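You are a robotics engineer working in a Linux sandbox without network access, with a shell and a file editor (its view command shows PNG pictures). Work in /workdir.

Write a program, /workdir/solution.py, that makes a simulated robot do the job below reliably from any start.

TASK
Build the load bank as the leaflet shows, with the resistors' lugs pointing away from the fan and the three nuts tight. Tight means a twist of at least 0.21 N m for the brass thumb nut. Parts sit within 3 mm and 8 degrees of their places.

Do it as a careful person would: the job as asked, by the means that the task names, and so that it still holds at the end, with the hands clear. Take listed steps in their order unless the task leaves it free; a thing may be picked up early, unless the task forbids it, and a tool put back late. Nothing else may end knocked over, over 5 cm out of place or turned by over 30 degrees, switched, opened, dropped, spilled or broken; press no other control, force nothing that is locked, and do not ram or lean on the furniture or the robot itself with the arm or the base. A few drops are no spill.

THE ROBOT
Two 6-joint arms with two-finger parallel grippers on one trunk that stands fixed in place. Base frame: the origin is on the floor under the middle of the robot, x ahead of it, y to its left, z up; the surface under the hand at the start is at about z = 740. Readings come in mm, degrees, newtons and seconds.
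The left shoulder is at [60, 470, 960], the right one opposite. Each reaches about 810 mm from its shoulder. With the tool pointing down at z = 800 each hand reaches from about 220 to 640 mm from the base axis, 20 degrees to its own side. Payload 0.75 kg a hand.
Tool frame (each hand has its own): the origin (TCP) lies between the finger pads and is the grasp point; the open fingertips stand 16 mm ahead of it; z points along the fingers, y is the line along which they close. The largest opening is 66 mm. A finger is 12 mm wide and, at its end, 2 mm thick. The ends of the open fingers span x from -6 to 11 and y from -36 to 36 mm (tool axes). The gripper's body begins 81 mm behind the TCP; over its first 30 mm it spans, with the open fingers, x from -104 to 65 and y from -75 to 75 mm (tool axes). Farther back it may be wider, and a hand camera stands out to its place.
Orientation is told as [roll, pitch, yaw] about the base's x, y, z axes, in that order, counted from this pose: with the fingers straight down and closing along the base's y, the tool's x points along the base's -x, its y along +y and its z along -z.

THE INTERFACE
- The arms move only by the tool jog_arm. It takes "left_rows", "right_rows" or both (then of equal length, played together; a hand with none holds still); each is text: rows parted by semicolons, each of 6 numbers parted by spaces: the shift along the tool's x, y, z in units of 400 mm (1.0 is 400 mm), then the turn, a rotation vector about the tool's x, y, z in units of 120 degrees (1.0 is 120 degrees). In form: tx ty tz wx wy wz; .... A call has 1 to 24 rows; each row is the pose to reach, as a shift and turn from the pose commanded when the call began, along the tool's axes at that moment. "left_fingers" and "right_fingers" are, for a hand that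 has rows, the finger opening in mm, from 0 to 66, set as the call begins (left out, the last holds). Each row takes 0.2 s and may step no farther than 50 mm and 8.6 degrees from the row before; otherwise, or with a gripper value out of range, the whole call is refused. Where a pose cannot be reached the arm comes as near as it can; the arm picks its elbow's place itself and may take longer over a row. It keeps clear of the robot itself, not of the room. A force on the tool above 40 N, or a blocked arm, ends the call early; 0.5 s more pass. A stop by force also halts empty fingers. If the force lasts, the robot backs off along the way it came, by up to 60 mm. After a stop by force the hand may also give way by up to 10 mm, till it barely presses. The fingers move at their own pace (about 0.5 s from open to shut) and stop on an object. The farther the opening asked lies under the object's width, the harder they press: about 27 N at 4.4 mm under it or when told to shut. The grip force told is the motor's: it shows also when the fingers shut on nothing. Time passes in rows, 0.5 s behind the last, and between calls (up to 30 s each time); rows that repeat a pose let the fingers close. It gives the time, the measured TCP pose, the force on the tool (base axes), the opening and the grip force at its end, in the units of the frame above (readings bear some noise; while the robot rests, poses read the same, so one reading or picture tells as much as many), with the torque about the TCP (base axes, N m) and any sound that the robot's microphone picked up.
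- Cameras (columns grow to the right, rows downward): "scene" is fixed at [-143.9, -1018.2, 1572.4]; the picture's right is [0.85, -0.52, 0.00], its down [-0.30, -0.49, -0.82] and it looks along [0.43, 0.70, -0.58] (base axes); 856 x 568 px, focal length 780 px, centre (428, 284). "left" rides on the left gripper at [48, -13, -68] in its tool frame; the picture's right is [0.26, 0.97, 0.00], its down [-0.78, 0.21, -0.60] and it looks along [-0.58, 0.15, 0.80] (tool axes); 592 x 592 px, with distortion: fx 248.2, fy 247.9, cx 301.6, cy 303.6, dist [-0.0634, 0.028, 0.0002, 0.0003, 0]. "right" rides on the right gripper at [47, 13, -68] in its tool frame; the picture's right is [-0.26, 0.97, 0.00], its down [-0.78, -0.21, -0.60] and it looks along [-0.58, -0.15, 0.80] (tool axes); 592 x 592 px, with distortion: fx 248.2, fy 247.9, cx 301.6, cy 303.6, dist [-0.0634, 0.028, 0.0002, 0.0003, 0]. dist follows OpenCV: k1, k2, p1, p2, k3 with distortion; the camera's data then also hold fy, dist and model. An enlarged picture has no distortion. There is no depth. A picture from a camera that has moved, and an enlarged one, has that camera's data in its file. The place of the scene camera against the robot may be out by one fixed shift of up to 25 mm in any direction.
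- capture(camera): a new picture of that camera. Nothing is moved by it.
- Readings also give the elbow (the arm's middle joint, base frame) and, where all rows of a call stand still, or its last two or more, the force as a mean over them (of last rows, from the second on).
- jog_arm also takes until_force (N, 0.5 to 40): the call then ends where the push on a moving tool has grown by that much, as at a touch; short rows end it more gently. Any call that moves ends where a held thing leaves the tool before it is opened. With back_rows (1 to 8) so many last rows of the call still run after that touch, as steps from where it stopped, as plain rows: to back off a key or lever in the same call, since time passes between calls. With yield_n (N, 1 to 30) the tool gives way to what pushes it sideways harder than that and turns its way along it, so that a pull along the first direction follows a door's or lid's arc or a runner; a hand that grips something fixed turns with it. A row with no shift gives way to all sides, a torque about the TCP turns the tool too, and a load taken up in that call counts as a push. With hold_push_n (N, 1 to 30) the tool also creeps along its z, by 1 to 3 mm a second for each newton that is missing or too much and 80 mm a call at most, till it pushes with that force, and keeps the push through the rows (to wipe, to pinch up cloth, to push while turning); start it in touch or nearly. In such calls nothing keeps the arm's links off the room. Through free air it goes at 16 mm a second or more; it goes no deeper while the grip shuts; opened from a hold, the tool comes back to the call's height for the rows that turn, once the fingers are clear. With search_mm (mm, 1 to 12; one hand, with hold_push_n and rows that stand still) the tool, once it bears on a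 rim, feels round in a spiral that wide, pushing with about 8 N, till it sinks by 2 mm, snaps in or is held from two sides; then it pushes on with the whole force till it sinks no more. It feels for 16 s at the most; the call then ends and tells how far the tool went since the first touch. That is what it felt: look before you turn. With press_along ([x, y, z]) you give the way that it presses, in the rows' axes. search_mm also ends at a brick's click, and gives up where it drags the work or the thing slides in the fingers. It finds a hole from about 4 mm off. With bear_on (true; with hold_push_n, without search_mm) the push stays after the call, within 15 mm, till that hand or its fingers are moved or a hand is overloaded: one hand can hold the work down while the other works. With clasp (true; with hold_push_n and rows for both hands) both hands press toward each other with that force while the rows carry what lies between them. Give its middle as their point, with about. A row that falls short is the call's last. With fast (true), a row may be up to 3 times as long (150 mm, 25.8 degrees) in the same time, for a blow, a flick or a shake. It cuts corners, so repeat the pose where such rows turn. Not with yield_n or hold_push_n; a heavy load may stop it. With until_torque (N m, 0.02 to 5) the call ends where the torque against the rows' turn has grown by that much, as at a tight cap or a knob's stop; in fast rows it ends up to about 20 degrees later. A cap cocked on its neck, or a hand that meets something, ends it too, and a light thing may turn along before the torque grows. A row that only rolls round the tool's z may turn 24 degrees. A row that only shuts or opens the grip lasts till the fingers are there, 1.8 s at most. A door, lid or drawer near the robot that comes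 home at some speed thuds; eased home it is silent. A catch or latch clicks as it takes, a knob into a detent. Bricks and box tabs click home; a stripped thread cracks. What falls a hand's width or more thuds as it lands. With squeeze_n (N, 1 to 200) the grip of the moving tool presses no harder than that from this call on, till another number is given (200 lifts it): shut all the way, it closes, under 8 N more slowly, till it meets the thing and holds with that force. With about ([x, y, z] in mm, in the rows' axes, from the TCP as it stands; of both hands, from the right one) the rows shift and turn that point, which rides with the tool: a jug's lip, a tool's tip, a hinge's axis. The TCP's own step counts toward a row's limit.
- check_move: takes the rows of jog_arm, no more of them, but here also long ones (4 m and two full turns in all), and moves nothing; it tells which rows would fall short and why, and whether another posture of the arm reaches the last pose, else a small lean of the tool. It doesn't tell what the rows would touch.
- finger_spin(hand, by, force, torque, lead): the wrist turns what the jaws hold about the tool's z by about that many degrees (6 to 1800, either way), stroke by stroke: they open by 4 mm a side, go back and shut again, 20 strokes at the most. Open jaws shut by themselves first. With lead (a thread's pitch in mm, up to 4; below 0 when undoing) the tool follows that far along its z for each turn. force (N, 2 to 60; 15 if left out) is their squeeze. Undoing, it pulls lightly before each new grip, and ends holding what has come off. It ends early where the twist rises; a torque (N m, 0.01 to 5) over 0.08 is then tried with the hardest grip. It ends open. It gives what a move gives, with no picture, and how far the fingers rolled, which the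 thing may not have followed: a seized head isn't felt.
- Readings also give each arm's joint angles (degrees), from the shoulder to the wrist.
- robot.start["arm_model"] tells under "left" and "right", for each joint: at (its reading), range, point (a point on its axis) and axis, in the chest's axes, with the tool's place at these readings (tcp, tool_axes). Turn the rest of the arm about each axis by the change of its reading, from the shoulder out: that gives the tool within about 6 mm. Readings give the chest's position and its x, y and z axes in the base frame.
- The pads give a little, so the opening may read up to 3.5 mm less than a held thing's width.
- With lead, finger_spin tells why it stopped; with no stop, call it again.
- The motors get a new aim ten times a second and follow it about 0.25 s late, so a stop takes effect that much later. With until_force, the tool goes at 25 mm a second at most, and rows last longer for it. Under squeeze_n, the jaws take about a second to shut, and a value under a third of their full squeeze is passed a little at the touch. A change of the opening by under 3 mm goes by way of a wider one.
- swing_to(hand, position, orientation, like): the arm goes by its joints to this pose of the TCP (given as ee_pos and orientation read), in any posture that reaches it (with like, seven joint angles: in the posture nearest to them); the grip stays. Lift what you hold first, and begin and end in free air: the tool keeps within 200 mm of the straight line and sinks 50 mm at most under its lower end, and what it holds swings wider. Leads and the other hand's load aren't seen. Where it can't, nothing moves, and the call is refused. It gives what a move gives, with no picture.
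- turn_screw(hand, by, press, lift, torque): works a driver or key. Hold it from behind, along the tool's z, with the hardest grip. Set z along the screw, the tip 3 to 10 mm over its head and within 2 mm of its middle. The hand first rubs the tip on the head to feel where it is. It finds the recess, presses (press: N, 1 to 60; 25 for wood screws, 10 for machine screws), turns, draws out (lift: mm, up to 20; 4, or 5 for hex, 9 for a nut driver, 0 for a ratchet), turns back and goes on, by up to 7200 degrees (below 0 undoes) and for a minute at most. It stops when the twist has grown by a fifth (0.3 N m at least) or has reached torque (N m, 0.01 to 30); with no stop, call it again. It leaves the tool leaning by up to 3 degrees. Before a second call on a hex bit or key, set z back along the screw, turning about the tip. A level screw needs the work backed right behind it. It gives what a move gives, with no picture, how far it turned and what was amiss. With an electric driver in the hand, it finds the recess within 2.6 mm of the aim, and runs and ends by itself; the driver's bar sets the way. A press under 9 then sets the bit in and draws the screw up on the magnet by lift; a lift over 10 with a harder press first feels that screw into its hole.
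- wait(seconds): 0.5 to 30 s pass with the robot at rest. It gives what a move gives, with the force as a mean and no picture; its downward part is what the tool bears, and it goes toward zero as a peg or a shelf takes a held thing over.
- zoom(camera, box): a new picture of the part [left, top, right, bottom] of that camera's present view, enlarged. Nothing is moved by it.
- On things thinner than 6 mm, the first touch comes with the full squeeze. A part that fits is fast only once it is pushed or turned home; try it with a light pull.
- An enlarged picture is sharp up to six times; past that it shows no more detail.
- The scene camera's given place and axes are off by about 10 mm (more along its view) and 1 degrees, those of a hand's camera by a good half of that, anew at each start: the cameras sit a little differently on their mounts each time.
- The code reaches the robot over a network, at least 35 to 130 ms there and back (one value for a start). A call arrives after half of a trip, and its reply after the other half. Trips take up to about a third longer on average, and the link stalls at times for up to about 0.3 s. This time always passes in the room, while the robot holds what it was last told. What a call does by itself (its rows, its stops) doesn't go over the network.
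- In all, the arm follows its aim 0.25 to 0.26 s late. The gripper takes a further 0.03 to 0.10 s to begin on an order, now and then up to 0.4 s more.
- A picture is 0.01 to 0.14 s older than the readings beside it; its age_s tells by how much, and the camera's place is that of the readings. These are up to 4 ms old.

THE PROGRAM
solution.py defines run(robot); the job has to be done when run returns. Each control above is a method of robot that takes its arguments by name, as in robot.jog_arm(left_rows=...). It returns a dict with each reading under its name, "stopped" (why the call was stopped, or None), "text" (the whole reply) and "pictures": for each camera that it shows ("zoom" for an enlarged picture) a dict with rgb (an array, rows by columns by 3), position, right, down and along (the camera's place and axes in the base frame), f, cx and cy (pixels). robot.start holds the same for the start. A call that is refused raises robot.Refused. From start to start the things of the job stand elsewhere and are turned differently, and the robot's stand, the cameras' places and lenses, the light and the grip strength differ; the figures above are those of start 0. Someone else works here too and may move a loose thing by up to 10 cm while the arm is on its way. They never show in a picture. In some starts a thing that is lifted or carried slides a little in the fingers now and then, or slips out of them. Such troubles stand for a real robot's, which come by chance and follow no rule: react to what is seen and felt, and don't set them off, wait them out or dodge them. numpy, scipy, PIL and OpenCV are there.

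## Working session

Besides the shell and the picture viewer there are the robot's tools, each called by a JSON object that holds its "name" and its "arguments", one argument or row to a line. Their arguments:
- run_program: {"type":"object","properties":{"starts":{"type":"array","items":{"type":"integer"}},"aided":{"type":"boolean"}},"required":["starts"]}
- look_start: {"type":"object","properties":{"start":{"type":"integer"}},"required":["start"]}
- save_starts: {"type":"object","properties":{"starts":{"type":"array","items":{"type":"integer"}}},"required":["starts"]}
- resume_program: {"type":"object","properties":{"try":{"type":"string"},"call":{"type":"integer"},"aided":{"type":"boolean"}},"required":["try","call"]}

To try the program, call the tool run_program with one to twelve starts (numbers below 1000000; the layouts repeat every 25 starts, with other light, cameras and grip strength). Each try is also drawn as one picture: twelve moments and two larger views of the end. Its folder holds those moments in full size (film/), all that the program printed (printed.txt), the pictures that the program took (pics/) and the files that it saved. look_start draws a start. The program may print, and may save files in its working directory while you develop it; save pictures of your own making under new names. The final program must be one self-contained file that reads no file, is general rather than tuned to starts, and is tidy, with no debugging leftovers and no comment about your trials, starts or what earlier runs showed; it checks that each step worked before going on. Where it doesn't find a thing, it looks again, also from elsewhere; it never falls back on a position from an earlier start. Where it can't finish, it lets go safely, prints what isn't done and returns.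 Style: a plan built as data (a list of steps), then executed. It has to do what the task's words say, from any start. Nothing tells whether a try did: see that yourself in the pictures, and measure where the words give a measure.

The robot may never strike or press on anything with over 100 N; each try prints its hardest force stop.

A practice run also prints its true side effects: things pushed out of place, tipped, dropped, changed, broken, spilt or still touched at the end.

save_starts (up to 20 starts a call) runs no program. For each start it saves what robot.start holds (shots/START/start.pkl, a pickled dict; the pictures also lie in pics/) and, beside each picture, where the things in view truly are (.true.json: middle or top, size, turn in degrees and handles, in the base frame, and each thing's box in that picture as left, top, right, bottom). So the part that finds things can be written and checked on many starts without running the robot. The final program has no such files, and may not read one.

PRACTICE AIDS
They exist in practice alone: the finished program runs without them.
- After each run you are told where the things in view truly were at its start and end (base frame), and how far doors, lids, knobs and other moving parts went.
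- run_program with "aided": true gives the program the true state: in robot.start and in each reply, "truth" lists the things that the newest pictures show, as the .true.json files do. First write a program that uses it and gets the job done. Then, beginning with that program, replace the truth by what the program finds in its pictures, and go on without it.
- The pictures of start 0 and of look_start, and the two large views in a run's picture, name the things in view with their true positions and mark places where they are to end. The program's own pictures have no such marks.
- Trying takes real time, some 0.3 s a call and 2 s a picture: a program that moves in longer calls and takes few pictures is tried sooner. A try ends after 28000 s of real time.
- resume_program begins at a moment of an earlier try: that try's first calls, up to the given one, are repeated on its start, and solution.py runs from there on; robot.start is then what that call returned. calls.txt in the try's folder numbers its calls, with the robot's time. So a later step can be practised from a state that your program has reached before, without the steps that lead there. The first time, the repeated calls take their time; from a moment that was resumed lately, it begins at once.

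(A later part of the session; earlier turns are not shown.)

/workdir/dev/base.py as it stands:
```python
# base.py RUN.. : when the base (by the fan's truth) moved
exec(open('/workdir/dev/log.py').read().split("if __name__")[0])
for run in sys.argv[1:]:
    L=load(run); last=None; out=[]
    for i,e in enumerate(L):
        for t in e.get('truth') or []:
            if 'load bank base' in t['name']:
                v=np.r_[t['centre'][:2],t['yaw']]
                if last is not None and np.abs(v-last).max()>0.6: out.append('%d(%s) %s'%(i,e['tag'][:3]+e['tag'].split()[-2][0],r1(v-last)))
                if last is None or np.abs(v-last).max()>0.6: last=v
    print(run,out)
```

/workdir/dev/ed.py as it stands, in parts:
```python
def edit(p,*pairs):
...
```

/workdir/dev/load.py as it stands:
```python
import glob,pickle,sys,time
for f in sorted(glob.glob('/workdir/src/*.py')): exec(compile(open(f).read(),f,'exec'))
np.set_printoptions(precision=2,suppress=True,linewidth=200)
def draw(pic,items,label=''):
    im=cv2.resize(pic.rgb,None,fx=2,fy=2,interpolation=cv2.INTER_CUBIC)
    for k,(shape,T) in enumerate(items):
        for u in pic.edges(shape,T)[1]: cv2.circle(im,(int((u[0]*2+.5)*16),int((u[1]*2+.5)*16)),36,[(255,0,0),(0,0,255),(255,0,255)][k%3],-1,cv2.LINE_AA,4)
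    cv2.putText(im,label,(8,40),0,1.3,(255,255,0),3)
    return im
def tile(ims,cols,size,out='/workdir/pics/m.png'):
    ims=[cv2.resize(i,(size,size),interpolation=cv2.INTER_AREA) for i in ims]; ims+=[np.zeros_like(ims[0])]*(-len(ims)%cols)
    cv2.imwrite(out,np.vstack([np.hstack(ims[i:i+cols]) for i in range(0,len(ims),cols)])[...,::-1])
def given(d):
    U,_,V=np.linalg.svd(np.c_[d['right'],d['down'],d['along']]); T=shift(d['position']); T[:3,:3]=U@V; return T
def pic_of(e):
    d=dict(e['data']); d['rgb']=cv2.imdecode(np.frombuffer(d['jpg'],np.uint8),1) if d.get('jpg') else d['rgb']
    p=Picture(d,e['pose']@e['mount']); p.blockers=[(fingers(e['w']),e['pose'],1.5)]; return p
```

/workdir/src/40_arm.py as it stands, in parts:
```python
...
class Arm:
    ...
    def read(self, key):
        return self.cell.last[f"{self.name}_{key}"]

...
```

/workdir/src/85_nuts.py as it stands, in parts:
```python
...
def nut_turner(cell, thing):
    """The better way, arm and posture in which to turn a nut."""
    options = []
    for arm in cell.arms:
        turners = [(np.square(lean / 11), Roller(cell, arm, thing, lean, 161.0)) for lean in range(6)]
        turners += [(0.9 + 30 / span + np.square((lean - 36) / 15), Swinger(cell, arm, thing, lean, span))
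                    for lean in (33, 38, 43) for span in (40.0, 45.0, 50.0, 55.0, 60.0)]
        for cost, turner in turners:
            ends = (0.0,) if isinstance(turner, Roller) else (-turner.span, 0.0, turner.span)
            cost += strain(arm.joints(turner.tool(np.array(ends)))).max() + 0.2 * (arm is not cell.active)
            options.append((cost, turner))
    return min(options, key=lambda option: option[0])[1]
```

```bash
cd /workdir && cat src/90_job.py src/60_steps.py; cat dev/d9.py; cat dev/logs.py; cat build.sh
```

```text
# ======================================================================================
# Working through the steps.
# ======================================================================================

TIME_LIMIT = 3600.0


class Builder(Handler):
    """Does the steps one by one, and deals with what goes wrong on the way."""

    def __init__(self, robot):
        super().__init__(robot)
        self.tight, self.in_reach, self.carry_on = set(), {}, None

    def planner(self, thing, things=None):
        return Planner(self.arms, self.things if things is None else things, thing, self.failures)

    def candidates(self, step):
        """The loose things that suit a step, in groups: first those that need no turning over."""
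        fitting = [thing for thing in self.loose if thing.kind is step.kind]
        if step.redness is not None and fitting:
            return [[min(fitting, key=lambda thing: abs(thing.redness - step.redness))]]
        level = [thing for thing in fitting if thing.pose[2, 2] * step.seat[2, 2] > 0.4]
        return [level, [thing for thing in fitting if thing not in level]]

    def choose(self, step):
        """The next carry toward a step: of its own part, or of a thing that is in the way."""
        if self.lacking(step.kind) and (step.redness is not None or not self.candidates(step)[0]):
            self.seek(step.kind)
        if step.redness is not None:
            self.study_resistors()
            if self.lacking(step.kind):
                raise Stuck("a resistor cannot be found")
        groups = self.candidates(step)
        for thing in self.loose:
            if gap(step.kind.shape, step.seat, thing.shape, thing.pose) < 3 and not any(thing in g for g in groups):
                return self.planner(thing).aside([place(step.seat)]), None
        for group in groups:
            legs = [leg for leg in (self.planner(thing).plan(step.goals()) for thing in group) if leg]
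            if legs:
                return min(legs, key=lambda leg: leg.cost - 3 * (leg.thing.rise > 45)), step.goals()
        for thing in (thing for group in groups for thing in group):
            points = thing.middle, place(step.seat)
            near = sorted((min(norm(other.middle - p) for p in points), k) for k, other in enumerate(self.loose))
            for other in (self.loose[k] for distance, k in near if 0 < distance < 170):
                if self.planner(thing, [t for t in self.things if t is not other]).plan(step.goals()):
                    leg = self.planner(other).aside(points)
                    if leg:
                        return leg, None
        return None, None

    def early_leg(self, step):
        """A carry that fetches a part which the growing stack would shut in, or None."""
        later = STEPS[STEPS.index(step) + 1:]
        for thing in self.loose:
            uses = [s for s in later if s.kind is thing.kind
                    and (s.seat[2, 2] > 0) == (thing.pose[2, 2] > -0.4 or thing.kind.name != "bush")]
            key = tuple((thing.middle / 12).round())
            if not uses or thing.middle[0] < -170 or abs(thing.middle[1]) > 290 or key in self.in_reach:
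                continue
            stack = [Thing(s.kind, s.seat) for s in STEPS[:STEPS.index(uses[-1])]]
            self.in_reach[key] = self.planner(thing, stack).aside()
            if self.in_reach[key] is None or self.in_reach[key].cost > 6:
                leg = self.planner(thing).aside([(x, 0, 0) for x in (0, 100)])
                if leg:
                    del self.in_reach[key]
                    return leg
        return None

    def carry(self, leg, goals, step):
        """Looks at the thing from above, takes it, and builds it in or sets it down."""
        arm, thing = leg.arm, leg.thing
        self.note("leg", arm, name=thing.kind.name, lean=(lean_of(thing.pose @ leg.grasp), lean_of(leg.station.pose @ leg.grasp)), seat=leg.station.seat, station=leg.station.pose, cost=leg.cost, pick=thing.pose)
        known = [(other, other.pose) for other in self.things]
        if self.look_at(thing.middle, 240, heading((thing.pose @ leg.grasp)[:3, 1]) - 90, [arm]):
            self.notice(arm, thing.middle, 150)
        if thing not in self.things:
            return self.seek(thing.kind, thing.middle)
        if len(known) != len(self.things) or any(other.pose is not pose for other, pose in known):
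            leg = self.planner(thing).plan(goals) if goals else self.planner(thing).solve([leg.station])
        origin = thing.pose
        if leg is None or not self.take(leg):
            return None
        self.carry_on = leg, origin
        if not leg.station.seat:
            self.set_down(leg.arm, leg.station)
        elif any(thing in group for group in self.candidates(step)) and self.put_in(leg, step):
            if not self.inspect(step, thing, leg.arm) and thing not in self.things:
                self.seek(thing.kind, thing.middle)
        else:
            self.put_away(leg, origin)

    def recover(self, step, trouble):
        """Gets the hand clear after a bump or a slip, and looks what has become of things."""
        arm = self.active
        print(f"{step.title}: {str(trouble)[:70]}; looking again")
        thing, where = arm.held, apply(arm.pose, GRIP)
        if isinstance(trouble, Slipped):
            arm.held = None
            self.things.remove(thing)
        elif thing is None and 8 < arm.width and arm.read("gripper_force") > 5:
            arm.fingers(arm.width + 11)
        if arm.held is not None:
            thing.pose = arm.pose @ arm.in_hand
            arm.line(up(min(thing.rise, 30 if thing.rise <= 45 else 150), arm.pose), 6)
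            self.failures.append(self.carry_on[0].station.pose @ self.carry_on[0].grasp)
            return self.put_away(*self.carry_on)
        arm.follow(arm.spaced(np.array([arm.q, self.raised(arm, arm.pose, self.lowest(arm, arm.pose) + 30)]), 8))
        if thing is not None and thing.kind is step.kind and norm((where - place(step.seat))[:2]) < 100:
            thing.pose = up(8 * step.tighten, step.seat)
            self.things.append(thing)
            self.inspect(step, thing)
        if thing is not None:
            self.seek(thing.kind, where)

    def built(self, step):
        return next((thing for thing in self.things if thing.step is step), None)

    def advance(self, step):
        """Does the next thing toward a step."""
        if self.built(step):
            if nut_turner(self, self.built(step)).screw():
                self.tight.add(step.title)
            return
        for thing in self.loose:
            if thing.kind is step.kind and step.is_met_by(thing.pose) and self.inspect(step, thing):
                return
        leg, goals = self.early_leg(step), None
        if leg is None:
            leg, goals = self.choose(step)
        if leg is None:
            raise Stuck(f"no {step.kind.name} can be found and brought to its place")
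        self.carry(leg, goals, step)

    def is_done(self, step):
        return self.built(step) is not None and (not step.tighten or step.title in self.tight)

    def do(self, step):
        self.note("step", self.arms[0], title=step.title)
        self.tight.discard(step.title)
        trouble = None
        for _ in range(16):
            if self.last["clock"] > TIME_LIMIT:
                raise Stuck("it has taken too long")
            try:
                if trouble is not None:
                    self.recover(step, trouble)
                    trouble = None
                if self.is_done(step):
                    return
                self.advance(step)
            except Stopped as new:
                trouble = new
        if not self.is_done(step):
            raise Stuck("it did not work out in many tries")

    def finish(self):
        """Leaves the hands empty and clear."""
        for _ in range(4):
            try:
                arm = self.active
                if arm is not None and arm.held is not None:
                    self.put_away(*self.carry_on)
                if arm is not None:
                    self.park(arm)
                return
            except Slipped:
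                self.active.held = None
            except Stopped:
                continue


def run(robot):
    builder = Builder(robot)
    try:
        builder.wake()
        builder.survey()
        for step in PLAN:
            builder.do(step)
    except (Stuck, Stopped, robot.Refused) as reason:
        print(f"Giving up: {reason}")
    builder.finish()
    left = [step.title for step in STEPS if not builder.is_done(step)]
    print("Not done: " + "; ".join(left) if left else "The load bank is built and its nuts are tight.")


# ======================================================================================
# The job, as the leaflet shows it.
# ======================================================================================

class Step:
    """A part and its seat; the turns about the upright that suit it there; the height at which
    its underside meets the rod or pocket that leads it in; how far over its seat it may be let
    go; the redness of the resistor that is meant; and whether it is then screwed tight."""

    def __init__(self, title, kind, seat, yaws, entry=ROD_TOP, drops=(0,), redness=None, tighten=False):
        self.title, self.kind, self.seat, self.yaws = title, KINDS[kind], seat, yaws
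        self.entry, self.drops, self.redness, self.tighten = entry, drops, redness, tighten
        self.floor = apply(seat, self.kind.shape.corners)[:, 2].min()
        self.mouth = apply(inv(seat), np.r_[place(seat)[:2], self.floor])

    def seats(self):
        return [nudge(self.seat, (0, 0, 0, 0, 0, yaw)) for yaw in self.yaws]

    def goals(self):
        return [Station(up(drop, seat), self.entry - self.floor - drop + 14, drop / 40, 8, seat=True)
                for seat in self.seats() for drop in self.drops]

    def miss(self, pose):
        """How far a part in a pose has its mouth beside and above its seat, and is turned."""
        off = apply(pose, self.mouth) - apply(self.seat, self.mouth)
        turned = angle_between(pose[:3, 2], self.seat[:3, 2])
        if self.yaws is not AROUND:
            turned = min(norm(rotvec(pose @ inv(seat))) for seat in self.seats())
        return norm(off[:2]), off[2], turned

    def is_met_by(self, pose):
        """Whether a part is in its seat; for a nut, on its thread."""
        beside, above, turned = self.miss(pose)
        return beside < 3 and -3.5 < above < (12 if self.tighten else 3.5) and turned < (9 if self.tighten else 5.5)


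def on_rod(y, z, pose=UPRIGHT):
    return shift(ROD_X, y, z) @ pose


TUBE_FOOT = PLATE + FLANGE
BAR_FOOT = TUBE_FOOT + TUBE_HEIGHT + FLANGE
RODS = dict(zip(("left", "middle", "right"), ROD_Y))
TUBES = {"left": ("green", -1.0), "middle": ("brown", 1.0), "right": ("black", 0.05)}
STEPS = (
    [Step("fan in its pocket", "fan", shift(POCKET_X, 0, PLATE), (0, 180), entry=POCKET_TOP + 10)]
    + [Step(f"lower bush on the {rod} rod", "bush", on_rod(y, PLATE), AROUND, drops=(0, 14, 28, 42))
       for rod, y in RODS.items()]
    + [Step(f"{colour} resistor on the {rod} rod", "resistor", on_rod(RODS[rod], TUBE_FOOT, turn(Z, 180)),
            (0,), redness=redness) for rod, (colour, redness) in TUBES.items()]
    + [Step(f"upper bush on the {rod} rod", "bush", on_rod(y, BAR_FOOT, turn(X, 180)), AROUND)
       for rod, y in RODS.items()]
    + [Step("tie bar over the rods", "tie bar", on_rod(0, BAR_FOOT), (0, 180))]
    + [Step(f"nut tight on the {rod} rod", "nut", on_rod(y, BAR_FOOT + BAR_HEIGHT), AROUND, drops=(8,),
            tighten=True) for rod, y in RODS.items()])
PLAN = STEPS + STEPS[-3:-1]  # the last nut may ease the first two, so they are gone over again
exec(open('/workdir/dev/replay.py').read())
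c=Mock('008_start0'); c.arms=[c.arms['right'],c.arms['left']]; c.active=None
for bx in(470,520):
  for by in(-190,-140,-90,-40,10):
    for a in c.arms: a.deviation=Deviation(a.name,shift(bx,by,748))
    out=''
    for step in STEPS[-3:]:
        t=Thing(step.kind,up(6,step.seat)); t.step=step; n=nut_turner(c,t); q=n.arm.joints(n.tool(np.array([-n.span,0,n.span])))
        out+=' | %s %s lean%d span%d d%.0f el%.0f q4 %.0f q5 %.0f q6 %.0f'%(type(n).__name__[0],n.arm.name[0],n.lean,n.span,norm((t.middle-n.arm.shoulder)[:2]),q[:,2].min(),abs(q[:,3]).max(),q[:,4].min(),abs(q[:,5]).max())
    print(bx,by,out)

import pickle,time,traceback,base64
np.set_printoptions(precision=2,suppress=True,linewidth=200)
TIME_LIMIT=2000
LOG=[]; TAG=['']; CALLS=[0]; _call=Cell.call
def _note(s,kind,arm,**k):
    d=arm.deviation
    if kind=='step':
        again=any(e['kind']=='step' and e['title']==k['title'] for e in LOG); TAG[0]=k['title']; save_state(s,'%02d'%([x.title for x in STEPS].index(k['title'])+3*again),k['title'])
    if kind=='picture': k['data']=dict(k['data'],rgb=None,jpg=cv2.imencode('.jpg',np.asarray(k['data']['rgb'],np.uint8),[1,88,cv2.IMWRITE_JPEG_SAMPLING_FACTOR,cv2.IMWRITE_JPEG_SAMPLING_FACTOR_444])[1].tobytes())
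    if kind=='leg': k['things']=[(t.kind.name,t.pose,t.step is not None) for t in s.things]
    LOG.append(dict(kind=kind,tag=TAG[0],h=arm.name,t=s.last['clock'],call=CALLS[0],reading=arm.reading,command=arm.command,mount=arm.mount,w=arm.width,F=arm.read('force'),M=arm.read('wrist_torque'),pose=arm.pose,frame=d.frame,truth=s.last.get('truth') if kind=='picture' else None,**k))
Cell.note=_note
def _counted(s,control,**k):
    CALLS[0]+=1; r=_call(s,control,**k); t=r.get('text','')
    if r.get('stopped') or 'sound' in t or 'heard' in t: LOG.append(dict(kind='event',tag=TAG[0],h='-',t=r['clock'],call=CALLS[0],what=str(r.get('stopped'))[:160]+'|'+' '.join(l for l in t.split('\n') if 'sound' in l or 'heard' in l)[:90]))
    return r
Cell.call=_counted
def save_state(c,name,title):
    st=dict(call=CALLS[0],active=c.active and c.active.name,title=title,tight=c.tight,failures=c.failures,looks=c.looks,in_reach=list(c.in_reach),
      things=[(t.kind.name,t.pose,None if t.step is None else STEPS.index(t.step),t.lugs,t.tints) for t in c.things],
      arms={a.name:dict(dev=dict(a.deviation.__dict__),mount=a.mount,command=a.command,way=a.way,board=a.board,lens={k:v for k,v in c.robot.start['pictures'][a.name].items() if k!='rgb'}) for a in c.arms})
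    pickle.dump(st,open('state_%s.pkl'%name,'wb'))
def restore(robot,st):
    CALLS[0]=st['call']
    robot.start['pictures']={h:dict(a['lens'],rgb=np.zeros((592,592,3),np.uint8)) for h,a in st['arms'].items()}
    c=Builder(robot); c.tight,c.failures,c.looks=st['tight'],st['failures'],st['looks']; c.in_reach=dict.fromkeys(st['in_reach'])
    for k,p,s,lugs,tints in st['things']: t=Thing(KINDS[k],p); t.step=None if s is None else STEPS[s]; t.lugs,t.tints=lugs,tints; c.things.append(t)
    for a in c.arms:
        d=st['arms'][a.name]; a.deviation.__dict__.update(d['dev']); a.mount,a.command,a.way,a.board=d['mount'],d['command'],d['way'],d['board']
        if st['active']==a.name: c.active=a
    return c
_run=run
def run(robot):
    try:
        if 'STATE' in globals():
            st=pickle.loads(base64.b64decode(STATE)); c=restore(robot,st); k=[x.title for x in STEPS].index(st['title'])
            try:
                for step in PLAN[k:k+globals().get('COUNT',99)]: c.do(step)
            except Stuck as e: print('stuck',e)
            c.finish()
        else: _run(robot)
    except Exception: print(traceback.format_exc()[-700:])
    finally:
        pickle.dump(LOG,open('log.pkl','wb'))
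        print('steps',[int(e['t']) for e in LOG if e['kind']=='step'],'legs',sum(e['kind']=='leg' for e in LOG),'events',[(int(e['t']),e['what'][:14]+e['what'][e['what'].index('|'):][:22]) for e in LOG if e['kind']=='event'][:8],'nuts',[round(float(e['best']),2) for e in LOG if e['kind']=='nut done'])
#!/bin/bash
# build.sh [extra files]: src/*.py + extras -> solution.py
cd /workdir; cat src/*.py "$@" > solution.py && python3 -c "import ast;ast.parse(open('solution.py').read())" && wc -l solution.py
```

```bash
cd /workdir && cat > /tmp/e1.py <<'EOF'
exec(open('/workdir/dev/ed.py').read())
edit('src/85_nuts.py',
 ("0.9 + 30 / span + np.square((lean - 36) / 15)", "0.15 + 30 / span + np.square((lean - 36) / 15)"))
EOF
cat dev/ed.py; python3 /tmp/e1.py; ./build.sh dev/logs.py; python3 dev/d9.py; sed -n 1,200p src/30_vision.py
```

```text
def edit(p,*pairs):
    p='/workdir/src/'+p; s=open(p).read()
    for a,b in pairs:
        if isinstance(a,tuple):
            i=s.index(a[0]); j=s.index(a[1],i) if a[1] else len(s); s=s[:i]+b+s[j:]
        else:
            assert s.count(a)==1,(p,a,s.count(a)); s=s.replace(a,b)
    open(p,'w').write(s)
2503 solution.py
470 -190  | R r lean0 span161 d517 el67 q4 0 q5 77 q6 161 | R r lean0 span161 d476 el81 q4 0 q5 71 q6 161 | R r lean0 span161 d441 el92 q4 0 q5 67 q6 161
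470 -140  | R r lean2 span161 d552 el55 q4 0 q5 80 q6 161 | R r lean0 span161 d507 el71 q4 0 q5 76 q6 161 | R r lean0 span161 d467 el84 q4 0 q5 70 q6 161
470 -90  | R r lean5 span161 d588 el40 q4 0 q5 84 q6 161 | R r lean1 span161 d541 el58 q4 0 q5 80 q6 161 | R r lean0 span161 d497 el74 q4 0 q5 74 q6 161
470 -40  | R l lean5 span161 d588 el40 q4 0 q5 84 q6 161 | R r lean5 span161 d577 el47 q4 0 q5 81 q6 161 | R r lean0 span161 d531 el61 q4 0 q5 80 q6 161
470 10  | R l lean2 span161 d552 el55 q4 0 q5 80 q6 161 | S l lean38 span60 d600 el58 q4 39 q5 26 q6 84 | R r lean4 span161 d566 el51 q4 0 q5 80 q6 161
520 -190  | R r lean3 span161 d555 el55 q4 0 q5 79 q6 161 | R r lean0 span161 d517 el67 q4 0 q5 77 q6 161 | R r lean0 span161 d485 el78 q4 0 q5 72 q6 161
520 -140  | R r lean5 span161 d588 el41 q4 0 q5 84 q6 161 | R r lean2 span161 d546 el58 q4 0 q5 79 q6 161 | R r lean0 span161 d509 el70 q4 0 q5 76 q6 161
520 -90  | S r lean38 span50 d622 el58 q4 37 q5 29 q6 74 | R r lean5 span161 d578 el47 q4 0 q5 81 q6 161 | R r lean0 span161 d537 el58 q4 0 q5 81 q6 161
520 -40  | S l lean38 span50 d622 el58 q4 37 q5 29 q6 74 | S r lean38 span55 d612 el58 q4 38 q5 28 q6 79 | R r lean5 span161 d568 el53 q4 0 q5 79 q6 161
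520 10  | R l lean5 span161 d588 el41 q4 0 q5 84 q6 161 | S l lean38 span45 d633 el57 q4 36 q5 31 q6 69 | S r lean38 span60 d601 el58 q4 39 q5 26 q6 84


# ======================================================================================
# Vision: shapes are fitted to the edges in a picture.
# ======================================================================================

ROUGH, FINE = (28, 22, 16, 12, 8, 6, 4), (2.5, 1.6, 1.0, 0.6, 0.4, 0.4)


def information(*sigmas):
    return np.diag(1 / np.square(np.array(sigmas, float)))


class Picture:
    """A picture with its camera's lens and the best known pose of that camera."""

    def __init__(self, data, pose):
        self.rgb, self.pose = np.asarray(data["rgb"], np.uint8), pose
        self.focal = np.array([data["f"], data.get("fy", data["f"])], float)
        self.centre = np.array([data["cx"], data["cy"]], float) - 0.5
        self.distortion = data.get("dist")
        self.size = np.array(self.rgb.shape[1::-1])
        self.lab = cv2.cvtColor(self.rgb.astype(np.float32) / 255, cv2.COLOR_RGB2Lab)
        self.blockers = []
        self.blurred = {}

    @property
    def eye(self):
        return place(self.pose)

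    def project(self, points):
        local = (points - self.eye) @ self.pose[:3, :3]
        u = local[..., :2] / np.maximum(local[..., 2:], 1e-3)
        if self.distortion is not None:
            k1, k2, p1, p2, k3 = self.distortion
            a, b = u[..., :1], u[..., 1:]
            r2 = np.minimum(a * a + b * b, 9)
            u = u * (1 + r2 * (k1 + r2 * (k2 + r2 * k3))) + np.concatenate(
                [2 * p1 * a * b + p2 * (r2 + 2 * a * a), p1 * (r2 + 2 * b * b) + 2 * p2 * a * b], -1)
        return np.clip(u * self.focal + self.centre, -3e4, 3e4)

    def shows(self, points, border=4):
        """Whether the points are inside the frame and behind none of the known blockers."""
        u = self.project(points)
        seen = np.all((u > border) & (u < self.size - 1 - border), -1)
        for shape, T, grow in self.blockers:
            back = inv(T)
            local, eye = apply(back, points), apply(back, self.eye)
            rays = unit(local - eye)
            near = seen & (norm(np.cross(shape.middle - eye, rays), axis=-1) < shape.radius + grow)
            if near.any():
                seen[near] = ~shape.hides(local[near], eye, grow)
        return seen

    def scale(self, point):
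        """Pixels per millimetre at a point."""
        return self.focal[0] / max(30.0, (point - self.eye) @ self.pose[:3, 2])

    def smooth(self, sigma):
        level = max(0, int(round(2 * np.log2(max(sigma, 0.7) / 0.7))))
        if level not in self.blurred:
            self.blurred[level] = cv2.GaussianBlur(self.lab, (0, 0), 0.7 * 2 ** (level / 2))
        return self.blurred[level]

    def edges(self, shape, T):
        """The shape's visible edge samples: points, pixels, normals in the picture and the
        side of those that is brighter."""
        edges = moved(T, shape.edges(apply(inv(T), self.eye)))
        edges = edges[self.shows(edges[:, :3])]
        points = edges[:, :3]
        u = self.project(points)
        normals = unit(self.project(points + 0.01 * edges[:, 3:6]) - u)[:, ::-1] * (1, -1)
        bright = np.sign(np.sum((self.project(points + 0.01 * edges[:, 6:9]) - u) * normals, 1))
        return points, u, normals, bright


def sample(image, u, interpolation=cv2.INTER_LINEAR):
    """The image's values at a stack of pixels."""
    flat = np.asarray(u, np.float32).reshape(-1, 2)
    rows = np.resize(flat, (len(flat) // 512 + 1, 512, 2))
    values = cv2.remap(image, rows, None, interpolation, borderMode=cv2.BORDER_REPLICATE)
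    return values.reshape((-1,) + image.shape[2:])[:len(flat)].reshape(u.shape[:-1] + image.shape[2:])


def match_edges(picture, u, normals, bright, reach):
    """For each sample, the offset of the likeliest edge along its normal, and its contrast."""
    pitch = max(1.0, reach / 8)
    offsets = np.arange(-int(reach / pitch) - 2, int(reach / pitch) + 3) * pitch
    along = normals[:, ::-1] * (1, -1)
    grid = (u[:, None, None] + offsets[:, None, None] * normals[:, None, None]
            + np.array([-1.5, 0, 1.5])[:, None] * pitch * along[:, None, None])
    profile = sample(picture.smooth(0.7 * pitch), grid).mean(2)
    step = profile[:, 2:] - profile[:, :-2]
    contrast = norm(step, axis=2) * np.where(step[..., 0] * bright[:, None] < 0, 0.15, 1)
    before, here, after = contrast[:, :-2], contrast[:, 1:-1], contrast[:, 2:]
    offsets = offsets[2:-2]
    peaks = np.where((here >= after) & (here > before), here, 0)
    k = np.argmax(np.sqrt(peaks) * np.exp(-0.5 * (offsets / (0.6 * reach)) ** 2), 1)
    i = np.arange(len(u))
    bend = np.minimum(before[i, k] - 2 * here[i, k] + after[i, k], -1e-6)
    fine = np.clip(0.5 * (before[i, k] - after[i, k]) / bend, -0.5, 0.5)
    return offsets[k] + fine * pitch, peaks[i, k]


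class Fit:
    """A fitted pose, what the picture alone tells about it (as an information matrix and the
    pull that goes with it), and the share and number of edge samples that were found."""

    def __init__(self, pose, info=np.zeros((6, 6)), pull=np.zeros(6), quality=0.0, count=0):
        self.pose, self.info, self.pull, self.quality, self.count = pose, info, pull, quality, count

    @property
    def merit(self):
        """Edge samples found, less half of those missed; it lets unlike outlines be compared."""
        return self.count * (1.5 - 0.5 / max(self.quality, 0.01))


def fit_shape(views, T, expected, prior, reaches=FINE):
    """Fits one pose to the views, which are (picture, shape) pairs. It begins at T and is
    held toward the expected pose by the prior information."""
    result = Fit(T)
    for reach in reaches:
        rows = [r for r in (edge_equations(*view, T, reach) for view in views) if r is not None]
        if not rows:
            return Fit(T)
        rows = np.concatenate(rows)
        J, (offset, weight, spread, variance, slack) = rows[:, :6], rows[:, 6:].T
        twist = np.zeros(6)
        for width in (3, 1.5, 1, 1):
            w = weight / (1 + ((offset - J @ twist) / (width * spread)) ** 2) / variance
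            info = J.T @ (w[:, None] * J)
            twist = np.linalg.solve(info + prior, J.T @ (w * offset) + prior @ difference(expected, T))
        T = nudge(T, twist)
        left = offset - J @ twist
        found = weight * (np.abs(left) < slack)
        result = Fit(T, info, J.T @ (w * left), found.mean(), found.sum())
    return result


def edge_equations(picture, shape, T, reach):
    """One row for each edge sample: how it moves with the pose, how far off the picture has
    it, its weight, the spread and variance of that offset, and what still counts as a hit."""
    points, u, normals, bright = picture.edges(shape, T)
    if len(points) < 12:
        return None
    scale = picture.scale(points.mean(0))
    reach = max(3.0, reach * scale)
    offset, contrast = match_edges(picture, u, normals, bright, reach)
    slope = np.stack([np.sum((picture.project(points + 0.01 * a) - u) * normals, 1) / 0.01
                      for a in (X, Y, Z)], 1)
    noise = max(0.5, reach / 5), (0.3 + 0.05 * scale) ** 2 * max(1, len(u) / 30), 0.8 + 0.15 * scale
    return np.c_[slope, np.radians(np.cross(points - place(T), slope)), offset,
                 np.clip((contrast - 1.2) / 4, 0, 1), np.tile(noise, (len(u), 1))]


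def scan(picture, shape, poses, reach, grain, axes=(X, Y)):
    """Slides each pose along two axes by up to reach, in steps of grain (mm). Gives the best
    (score, pose) of each, the best first."""
    pitch = max(1.0, 0.8 * grain * picture.scale(apply(poses[0], shape.middle)))
    gradient = [cv2.Sobel(picture.smooth(0.7 * pitch), -1, *order) * (pitch / 4)
                for order in ((1, 0), (0, 1))]
    n = int(reach / grain)
    steps = np.mgrid[-n:n + 1, -n:n + 1].reshape(2, -1).T * grain
    steps = steps[norm(steps, axis=1) <= (n + 0.5) * grain] @ np.array(axes)
    results = []
    for T in poses:
        points, u, normals, bright = picture.edges(shape, T)
        if len(points) < 12:
            continue
        keep = np.linspace(0, len(u) - 1, min(len(u), 110)).astype(int)
        nx, ny = normals[keep, :1].astype(np.float32), normals[keep, 1:].astype(np.float32)
        u = picture.project(points[keep] + steps[:, None])
        gx, gy = (sample(g, u, cv2.INTER_NEAREST) for g in gradient)
        across, along = gx * nx + gy * ny, gx * ny - gy * nx
        response = norm(across, axis=2) * np.where(across[..., 0] * bright[keep] < 0, 0.15, 1)
        scores = np.tanh(np.maximum(response - norm(along, axis=2), 0) / 6).mean(1)
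        best = np.argmax(scores - 0.03 * (norm(steps, axis=1) / (reach + 1)) ** 2)
        results.append((scores[best], shift(steps[best]) @ T))
    return sorted(results, key=lambda r: -r[0])


def find_shape(picture, shape, guesses, reach, prior, axes=(X, Y), tries=4):
    """The best fit of a shape that lies within reach (mm) of one of the guessed poses."""
    grain = max(0.6, reach / 14)
    reaches = tuple(r for r in ROUGH + FINE if r < 2.6 * grain)
    fits = [fit_shape([(picture, shape)], T, T, prior, reaches)
            for _, T in scan(picture, shape, guesses, reach, grain, axes)[:tries]]
    return max(fits, key=lambda fit: fit.quality, default=Fit(guesses[0]))Traceback (most recent call last):
  File "/tmp/e1.py", line 2, in <module>
    edit('src/85_nuts.py',
    ~~~~^^^^^^^^^^^^^^^^^^
     ("0.9 + 30 / span + np.square((lean - 36) / 15)", "0.15 + 30 / span + np.square((lean - 36) / 15)"))
     ^^^^^^^^^^^^^^^^^^^^^^^^^^^^^^^^^^^^^^^^^^^^^^^^^^^^^^^^^^^^^^^^^^^^^^^^^^^^^^^^^^^^^^^^^^^^^^^^^^^^
  File "<string>", line 2, in edit
FileNotFoundError: [Errno 2] No such file or directory: '/workdir/src/src/85_nuts.py'
```

```bash
cd /workdir && sed -i "s#src/85_nuts#85_nuts#" /tmp/e1.py && python3 /tmp/e1.py && ./build.sh dev/logs.py && python3 dev/d9.py; sed -n 1,183p src/20_kit.py
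```

```text
2503 solution.py
470 -190  | R r lean0 span161 d517 el67 q4 0 q5 77 q6 161 | R r lean0 span161 d476 el81 q4 0 q5 71 q6 161 | R r lean0 span161 d441 el92 q4 0 q5 67 q6 161
470 -140  | R r lean2 span161 d552 el55 q4 0 q5 80 q6 161 | R r lean0 span161 d507 el71 q4 0 q5 76 q6 161 | R r lean0 span161 d467 el84 q4 0 q5 70 q6 161
470 -90  | S r lean33 span60 d588 el60 q4 34 q5 33 q6 81 | R r lean1 span161 d541 el58 q4 0 q5 80 q6 161 | R r lean0 span161 d497 el74 q4 0 q5 74 q6 161
470 -40  | S l lean33 span60 d588 el60 q4 34 q5 33 q6 81 | R r lean5 span161 d577 el47 q4 0 q5 81 q6 161 | R r lean0 span161 d531 el61 q4 0 q5 80 q6 161
470 10  | R l lean2 span161 d552 el55 q4 0 q5 80 q6 161 | S l lean38 span60 d600 el58 q4 39 q5 26 q6 84 | R r lean4 span161 d566 el51 q4 0 q5 80 q6 161
520 -190  | R r lean3 span161 d555 el55 q4 0 q5 79 q6 161 | R r lean0 span161 d517 el67 q4 0 q5 77 q6 161 | R r lean0 span161 d485 el78 q4 0 q5 72 q6 161
520 -140  | S r lean33 span60 d588 el61 q4 34 q5 33 q6 81 | R r lean2 span161 d546 el58 q4 0 q5 79 q6 161 | R r lean0 span161 d509 el70 q4 0 q5 76 q6 161
520 -90  | S r lean38 span50 d622 el58 q4 37 q5 29 q6 74 | R r lean5 span161 d578 el47 q4 0 q5 81 q6 161 | R r lean0 span161 d537 el58 q4 0 q5 81 q6 161
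520 -40  | S l lean38 span50 d622 el58 q4 37 q5 29 q6 74 | S r lean38 span55 d612 el58 q4 38 q5 28 q6 79 | R r lean5 span161 d568 el53 q4 0 q5 79 q6 161
520 10  | S l lean33 span60 d588 el61 q4 34 q5 33 q6 81 | S l lean38 span45 d633 el57 q4 36 q5 31 q6 69 | S r lean38 span60 d601 el58 q4 39 q5 26 q6 84


# ======================================================================================
# The kit. Its frame has the origin on the board under the middle of the base; x points
# from the rods to the fan, z up. A part's frame stands at the middle of its underside.
# ======================================================================================

PLATE, ROD_TOP, ROD_X, ROD_Y, POCKET_X, POCKET_TOP = 10.0, 140.0, -25.0, (65, 0, -65), 41.1, 23.9
BOARD_X, BOARD_Y, TABLE = (-200, 150), (-390, 390), -8.0
FLANGE, BUSH_HEIGHT, TUBE_HEIGHT, BAR_HEIGHT, NUT_HEIGHT, HUB = 10.0, 17.0, 90.0, 6.0, 15.0, 5.0
LUG_Z, SCREW_X = (9.8, 80.2), 24.6

BUSH = Shape(
    [drum(15, 0, FLANGE, sides=24),
     Hull(np.r_[ring_points(9, FLANGE, 16), ring_points(9, 14, 16), ring_points(7.5, BUSH_HEIGHT, 16)])],
    [rim(15, 0, 48), rim(15, FLANGE, 48), rim(9, FLANGE, 16), rim(7.5, BUSH_HEIGHT, 20),
     rim(4.8, 0, 14), rim(3.5, 1.3, 12), rim(4.8, BUSH_HEIGHT, 10), rim(3.5, BUSH_HEIGHT - 1.3, 8)],
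    [(0, 0, 15, 1, FLANGE - 1, 4), (0, 0, 9, FLANGE + 1, 14, 2)])
NUT = Shape(
    [drum(14, HUB, NUT_HEIGHT, sides=24), drum(8, 0, HUB)],
    [rim(14, HUB, 61), rim(14, NUT_HEIGHT, 61), rim(3.35, NUT_HEIGHT, 24), rim(8, 0, 20), rim(3.35, 0, 16)],
    [(0, 0, 14.2, HUB + 1, NUT_HEIGHT - 1, 5)])
TUBE = Shape(
    [drum(16, 0, TUBE_HEIGHT, sides=24)],
    [rim(16, z, 44, -1) for z in (0, TUBE_HEIGHT)] + [rim(9.35, z, 30, 1) for z in (1, TUBE_HEIGHT - 1)]
    + [rim(16.1, z, 24) for z in (2.8, TUBE_HEIGHT - 2.8)]
    + [rim(16.6, z + side * 4.05, 24) for z in LUG_Z for side in (-1, 1)],
    [(0, 0, 16.2, 15, 75, 14)], spacing=8)
LUGS = Shape(TUBE.hulls + [box(16, 29, -1, 1, z - 3.9, z + 3.9) for z in LUG_Z],
             [box_edges(17.5, 28.8, -1, 1, z - 3.9, z + 3.9, 2.5) for z in LUG_Z], spacing=900)
RESISTOR = Shape(LUGS.hulls, [TUBE.sharp, LUGS.sharp], TUBE.tubes, spacing=8)
FAN = Shape([box(-12.5, 12.5, -30, 30, 0, 60)], [box_edges(-12.5, 12.5, -30, 30, 0, 60, 3)])
BAR = Shape(
    [box(-17, 17, -88, 88, 0, BAR_HEIGHT)],
    [box_edges(-17, 17, -88, 88, 0, BAR_HEIGHT, 5)] + [rim(4, BAR_HEIGHT, 20, y=y) for y in ROD_Y])

POCKET = [box(23.6, 58.6, s * 30.6, s * 35.1, PLATE, POCKET_TOP) for s in (-1, 1)] + [
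    box(x, x + 4.4, -35.1, 35.1, PLATE, POCKET_TOP) for x in (23.6, 54.2)]
BASE = Shape(
    [box(-65, 65, -105, 105, 0, PLATE)] + POCKET
    + [Hull(np.r_[ring_points(3, PLATE, 8, ROD_X, y), ring_points(3, ROD_TOP - 1.5, 8, ROD_X, y),
                  ring_points(2, ROD_TOP, 8, ROD_X, y)]) for y in ROD_Y],
    [outline(-64.6, 64.6, -104.5, 104.5, PLATE, 6), outline(28, 54.2, -30.6, 30.6, PLATE, 8)]
    + [outline(23.6, 58.6, -35.1, 35.1, z, 6) for z in (PLATE, POCKET_TOP)]
    + [rim(2, ROD_TOP, 10, x=ROD_X, y=y) for y in ROD_Y],
    [(ROD_X, y, r, z0, z1, n) for y in ROD_Y for r, z0, z1, n in ((3, 14, 118, 14), (2.9, 121, 138, 8))])
RODS_ALONE = Shape(BASE.hulls[1:], spacing=900)
BOARD = Shape([box(*BOARD_X, *BOARD_Y, TABLE, 0)], [outline(*BOARD_X, *BOARD_Y, 0, 14)], spacing=900)
KIT = Shape(BASE.hulls + BOARD.hulls, [BASE.sharp, BOARD.sharp], BASE.tubes, spacing=900)
PEGS = Shape([drum(9, 0, 13, -25, y, sides=8) for y in (200, 280, -200)]
             + [drum(3.5, 0, 13, -125, y, sides=6) for y in (180, 240, 300)]
             + [drum(16, 0, 9, -125, y, sides=12) for y in (-180, -240, -300)]
             + [box(49, 101, y - 4, y + 4, 0, 12) for y in (217, 283)])
ROOM = Shape([box(-235, 900, -900, 900, -60, TABLE), BOARD.hulls[0],
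              Hull([(x, y, z) for x, z in ((183, TABLE), (265, 300), (900, TABLE), (900, 300))
                    for y in (-420, 420)])], spacing=2000)

# The hand, in its tool frame. GRIP is the middle between the fingertips.
# Its camera sees best along CLEAR_VIEW, past the fingertips.
DOWN, GRIP, OPEN = np.diag([-1.0, 1, -1, 1]), np.array([2.7, 0, 15.5]), 66.0
CLEAR_VIEW = unit((-0.3, 0, 1))


def finger_edges(width):
    """The straight edges that outline the fingers in their hand's camera (tool frame)."""
    edges = []
    for s in (-1, 1):
        y = s * width / 2
        edges += [line((7.64, y + s * 1.99, 16.25), (13.97, y + s * 15.63, -15), 20),
                  line((7.64, y, 16.25), (-2.23, y, 16.25), 10),
                  line((-2.23, y, 16.25), (-13.38, y + s * 3.09, -15), 20)]
    return edges


def finger_hulls(width):
    section = [(16.25, -2.3, 7.7, 0, 2), (-15, -13.4, 14, 3.1, 15.7), (-36, -21, 25, 5, 25),
               (-52, -27, 25, 6.6, 28), (-80, -25, 16, 9, 28)]
    return [Hull([(x, s * (width / 2 + y), z) for z, x0, x1, y0, y1 in part
                  for x in (x0, x1) for y in (y0, y1)])
            for s in (-1, 1) for part in (section[:2], section[1:])]


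def fingers(width):
    return Shape(finger_hulls(width), finger_edges(width), spacing=900)


@functools.lru_cache(maxsize=None)
def hand_shape(width, camera_y):
    """Fingers, rail, wrist, the camera on its stalk and the bracket opposite (tool frame)."""
    return Shape(finger_hulls(width) + [
        box(-30, 21, -78, 78, -108, -76), box(-35, 35, -35, 35, -225, -106),
        box(40, 69, camera_y - 15, camera_y + 15, -92, -59),
        box(19, 45, camera_y - 8, camera_y + 8, -100, -76),
        box(-108, -52, -27, 27, -149, -91), box(-55, -28, -16, 16, -137, -104)], spacing=900)


FOREARM_SHAPE = Shape([box(-300, 25, -36, 36, -36, 36)], spacing=900)


class Kind:
    """A sort of part: how many the kit has, its shape, the share of its edges that shows when it
    is plainly seen, the ways in which it can be held and those in which it rests. A hold is
    (point, headings of the hand, width there, cost)."""

    def __init__(self, name, count, shape, plain, holds, rests):
        self.name, self.count, self.shape, self.plain, self.rests = name, count, shape, plain, rests
        leans = np.arange(-180, 180, 7.5)
        table = [(shift(point) @ turn(Z, yaw) @ turn(Y, leans) @ DOWN @ shift(-GRIP), width, cost)
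                 for point, yaws, width, cost in holds for yaw in yaws]
        self.grasps = np.concatenate([row[0] for row in table])
        self.widths, self.costs = (np.repeat([row[k] for row in table], len(leans)) for k in (1, 2))

    def usable(self):
        """The grasps in which the hand touches the part with its fingertips alone."""
        usable = np.ones(len(self.grasps), bool)
        for width in set(self.widths):
            chosen = self.widths == width
            points = apply(inv(self.grasps[chosen]), self.shape.points)
            depth = [hull.distance(points).min(1) for hull in hand_shape(round(width + 7), 0).hulls]
            usable[chosen] = np.min(depth, 0) > 2.3
        return usable


AROUND = range(0, 360, 15)
UPRIGHT = np.eye(4)


def lying(shape, radius):
    return shift(0, 0, radius) @ turn(X, 90) @ shift(0, 0, -shape.middle[2])


def inverted(shape):
    return shift(0, 0, 2 * shape.middle[2]) @ turn(X, 180)


KINDS = {kind.name: kind for kind in [
    Kind("fan", 1, FAN, 0.58, [((0, y, z), (90, 270), 25, abs(y) / 40 + abs(z - 42) / 40)
                               for y in (0, -17, 17) for z in (42, 18)]
         + [((0, 0, z), (0, 180), 60, 3) for z in (42, 18)],
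         [UPRIGHT, shift(0, 0, 12.5) @ turn(Y, 90) @ shift(0, 0, -30)]),
    Kind("tie bar", 1, BAR, 0.75, [((0, y, z), (90, 270), 34, abs(y) / 25 + z / 10)
                                   for y in (0, -16, 16, -48, 48, -58, 58) for z in (2.5, 4.7)], [UPRIGHT]),
    Kind("bush", 6, BUSH, 0.74, [((0, 0, 5), AROUND, 30, 0)], [UPRIGHT, inverted(BUSH), lying(BUSH, 15)]),
    Kind("nut", 3, NUT, 0.58, [((0, 0, 8.5), AROUND, 28, 0)], [UPRIGHT, inverted(NUT), lying(NUT, 14)]),
    Kind("resistor", 3, RESISTOR, 0.58,
         [((0, 0, z), [yaw for yaw in AROUND if abs(wrap(2 * yaw)) <= 90], 32, 0) for z in (18, 72)]
         + [((0, 0, z), (60, 120, 240, 300), 32, 1) for z in (36, 54)],
         [UPRIGHT] + [lying(RESISTOR, 16.5) @ turn(Z, lugs) for lugs in (-31, 211)])]}


class Thing:
    """A part and where it was last seen; once it is built in, `step` tells by which step. Of a
    resistor, `lugs` tells whether they have been seen and `tints` what colour it showed."""

    def __init__(self, kind, pose):
        self.kind, self.pose, self.step = kind, pose, None
        self.lugs, self.tints = False, [(0.0, 0.05)]

    @property
    def shape(self):
        return self.kind.shape

    @property
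    def middle(self):
        return apply(self.pose, self.shape.middle)

    @property
    def corners(self):
        return apply(self.pose, self.shape.corners)

    @property
    def redness(self):
        """Below nought for a green tube, about nought for a black and above for a brown one."""
        red, squareness = np.array(self.tints).T
        return np.sum(red * squareness ** 3) / np.sum(squareness ** 4)

    @property
    def rise(self):
        """How far it has to be lifted to come free: off the ground, or off a rod as well."""
        rods = np.array([(ROD_X, y, z) for y in ROD_Y for z in np.arange(PLATE, ROD_TOP, 3)])
        threaded = self.shape.hulls[0].distance(apply(inv(self.pose), rods)).min() < -1
        return max(45.0, threaded * (ROD_TOP + 14 - self.corners[:, 2].min()))
```

```bash
cd /workdir && cat dev/replay.py; cat dev/log.py; python3 dev/log.py 022_start26 register | tail -40; python3 dev/base.py 022_start26 | tail
```

```text
exec(open('/workdir/dev/load.py').read())
class Mock:
    def __init__(s,run):
        s.L=pickle.load(open(f'/workdir/runs/{run}/log.pkl','rb')); s.frame=np.eye(4); s.last={'pictures':{}}; s.arms={}
        for h in('left','right'):
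            e=[e for e in s.L if e['h']==h and e['kind']=='picture'][0]; s.set(e); s.last['pictures'][h]=e['data']; s.arms[h]=Arm(s,h)
    def set(s,e):
        h=e['h']; T=e['reading']; s.last[h+'_ee_pos']=place(T); s.last[h+'_orientation']=Rotation.from_matrix((T@DOWN)[:3,:3]).as_euler('xyz',degrees=True); s.last[h+'_width']=e['w']
        if h in s.arms: a=s.arms[h]; a.mount=e['mount']; a.deviation.drift(a.q); return a
    def note(s,*a,**k): pass
def truth_of(st):
    import json; T={}
    for f in glob.glob(f'/workdir/shots/{st}/pics/*.true.json'):
        for t in json.load(open(f))['things']: T[(t['name'],tuple(t['centre']))]=t
    return list(T.values())
exec(open('/workdir/dev/load.py').read())
def load(run): return pickle.load(open(glob.glob(f'/workdir/runs/{run}/log.pkl')[0],'rb'))
def r1(x): return ' '.join('%.1f'%v for v in np.ravel(x))
def brief(L,kinds=None,t0=0,t1=1e9):
    last=None
    for i,e in enumerate(L):
        k=e['kind']
        if (kinds and k not in kinds) or not t0<=e['t']<=t1 or (not kinds and k in('follow','trim','picture','travel','released','step')): continue
        if e['tag']!=last: print('##',e['tag']); last=e['tag']
        s='%d %.0f %s %s '%(i,e['t'],e['h'][0],k)
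        if k in('sight','hold'):
            d=difference(e['fit'],e['guess'])
            if k=='hold': d=both(e['pose']).T@d
            s+='q%.2f '%e['quality']+r1(d)
        elif k=='register': s+='q%.2f n%d '%(e['quality'],e['count'])+r1(difference(e['fit']@e['pose'],e['pose']))
        elif k in('at grasp','lined up','descend'): s+=r1(difference(e['pose'],e['goal']))+' F'+str(np.round(e['F']))
        elif k=='plunge': s+=r1(e['moved'])+' F'+str(np.round(e['F']))
        elif k=='leg': s+='%s c%.1f '%(e['name'],e['cost'])+str(place(e['pick']).round())+str(np.round(e['lean']))+(' seat' if e['seat'] else str(place(e['station'])))
        elif k=='shut': s+='w%.1f f%.1f'%(e['w'],e['force'])
        elif k=='spot': s+=str(e['spot'][:2])+(' %s %s tilt %.0f'%(e['name'],place(e['fit']).round(),angle_between(e['fit'][:3,2],Z)) if e['name'] else '')
        elif k in('stroke','pull'): s+=' '.join('%d'%(100*x) for x in e['twists'])+' off '+r1(e['off'])+' w%.1f'%e['w']+(' free %.2f'%e['free'] if 'free' in e else '')
        elif k in('follow','trim','picture','released'): s+=r1(place(e['pose']))+' F'+str(np.round(e['F']))+' w%.1f'%e['w']
        else: s+=' '.join('%s=%s'%(a,np.round(b,2) if not isinstance(b,(str,type(None))) else b) for a,b in e.items() if a not in('kind','tag','h','t','call','reading','command','mount','w','F','M','pose','frame','truth'))
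        print(s)
if __name__=='__main__' and len(sys.argv)>1 and sys.argv[0].endswith('log.py'):
    brief(load(sys.argv[1]),sys.argv[2].split(',') if len(sys.argv)>2 and sys.argv[2] else None,*map(float,sys.argv[3:]))
1039 896 r register q0.00 n0 0.0 0.0 0.0 -0.0 0.0 -0.0
1061 912 r register q0.46 n37 -0.8 4.6 -0.4 0.1 -0.1 0.5
1064 912 r register q0.00 n0 0.0 0.0 0.0 -0.0 0.0 0.0
1088 928 r register q0.45 n36 -1.0 4.6 -0.5 0.0 -0.2 0.4
1091 928 r register q0.00 n0 0.0 0.0 0.0 -0.0 0.0 -0.0
1112 943 r register q0.47 n38 -2.5 1.3 2.8 0.2 -0.2 0.9
1115 943 r register q0.00 n0 0.0 0.0 0.0 0.0 0.0 0.0
1137 958 r register q0.45 n37 -1.6 3.6 0.4 -0.0 -0.1 0.5
1140 958 r register q0.00 n0 0.0 0.0 0.0 0.0 -0.0 0.0
1166 983 r register q0.80 n47 -4.6 -10.2 0.4 0.2 -0.0 4.5
1178 993 r register q0.61 n81 1.2 0.8 0.4 -0.2 0.3 -0.0
1186 998 r register q0.62 n53 -0.7 0.3 0.2 0.1 0.0 0.0
1200 1010 r register q1.00 n67 1.2 0.3 0.3 0.2 0.1 0.1
1203 1010 r register q0.00 n0 0.0 0.0 0.0 -0.0 -0.0 0.0
1225 1025 r register q1.00 n52 0.3 -0.2 -0.8 0.0 -0.0 0.1
1232 1033 r register q0.93 n74 -0.5 -0.5 -0.0 0.1 -0.2 -0.1
## nut tight on the right rod
1306 1174 r register q0.50 n72 0.6 0.8 0.9 -0.1 0.4 -0.2
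1310 1177 r register q0.84 n59 -1.4 0.3 0.9 0.1 0.2 -0.2
1323 1189 r register q0.91 n80 0.2 0.8 0.0 0.1 -0.1 0.1
1326 1189 r register q0.00 n0 0.0 0.0 0.0 0.0 -0.0 -0.0
1346 1202 r register q0.86 n57 0.4 -0.3 -0.3 -0.0 -0.0 0.2
1353 1206 r register q0.90 n72 -0.4 0.1 0.6 0.1 -0.1 -0.1
## nut tight on the left rod
1411 1337 r register q0.73 n56 0.4 0.6 -0.4 0.1 -0.1 0.0
1418 1340 r register q0.74 n57 -0.6 0.1 0.1 -0.0 -0.1 -0.0
1425 1344 r register q0.73 n56 -0.1 -0.0 -0.0 -0.0 -0.0 0.0
1432 1346 r register q0.75 n58 -0.2 -0.2 -0.2 0.0 -0.0 0.0
1439 1350 r register q0.73 n56 0.2 0.7 0.1 -0.0 -0.1 -0.0
1446 1353 r register q0.74 n57 -0.1 -0.3 -0.1 0.0 -0.0 -0.0
1453 1356 r register q0.75 n58 -0.2 -0.1 0.2 -0.0 -0.1 0.0
1460 1359 r register q0.77 n59 0.1 0.5 -0.3 0.1 -0.0 0.0
1467 1362 r register q0.74 n57 0.2 -0.3 -0.0 -0.0 -0.0 -0.0
1474 1366 r register q0.72 n55 -0.1 0.2 0.5 -0.1 -0.1 -0.0
1481 1368 r register q0.75 n57 -0.3 -0.2 -0.2 0.0 -0.0 0.1
1488 1372 r register q0.75 n57 0.1 0.0 -0.3 0.0 0.0 -0.0
1495 1375 r register q0.74 n57 0.1 -0.2 0.2 -0.0 -0.1 0.0
1502 1378 r register q0.76 n59 -0.3 0.2 0.3 -0.0 -0.0 -0.1
1509 1381 r register q0.78 n59 0.3 -0.4 -0.3 0.0 -0.0 0.1
1516 1384 r register q0.76 n58 -0.3 0.1 -0.2 0.0 -0.0 -0.0
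022_start26 ['868(nutl) -1.0 1.0 1.0', '875(nutl) -1.0 0.0 0.0', '883(nutl) -2.0 1.0 2.0', '890(nutl) -1.0 0.0 0.0', '898(nutl) -2.0 0.0 1.0', '1389(nutr) -1.0 0.0 0.0']
```

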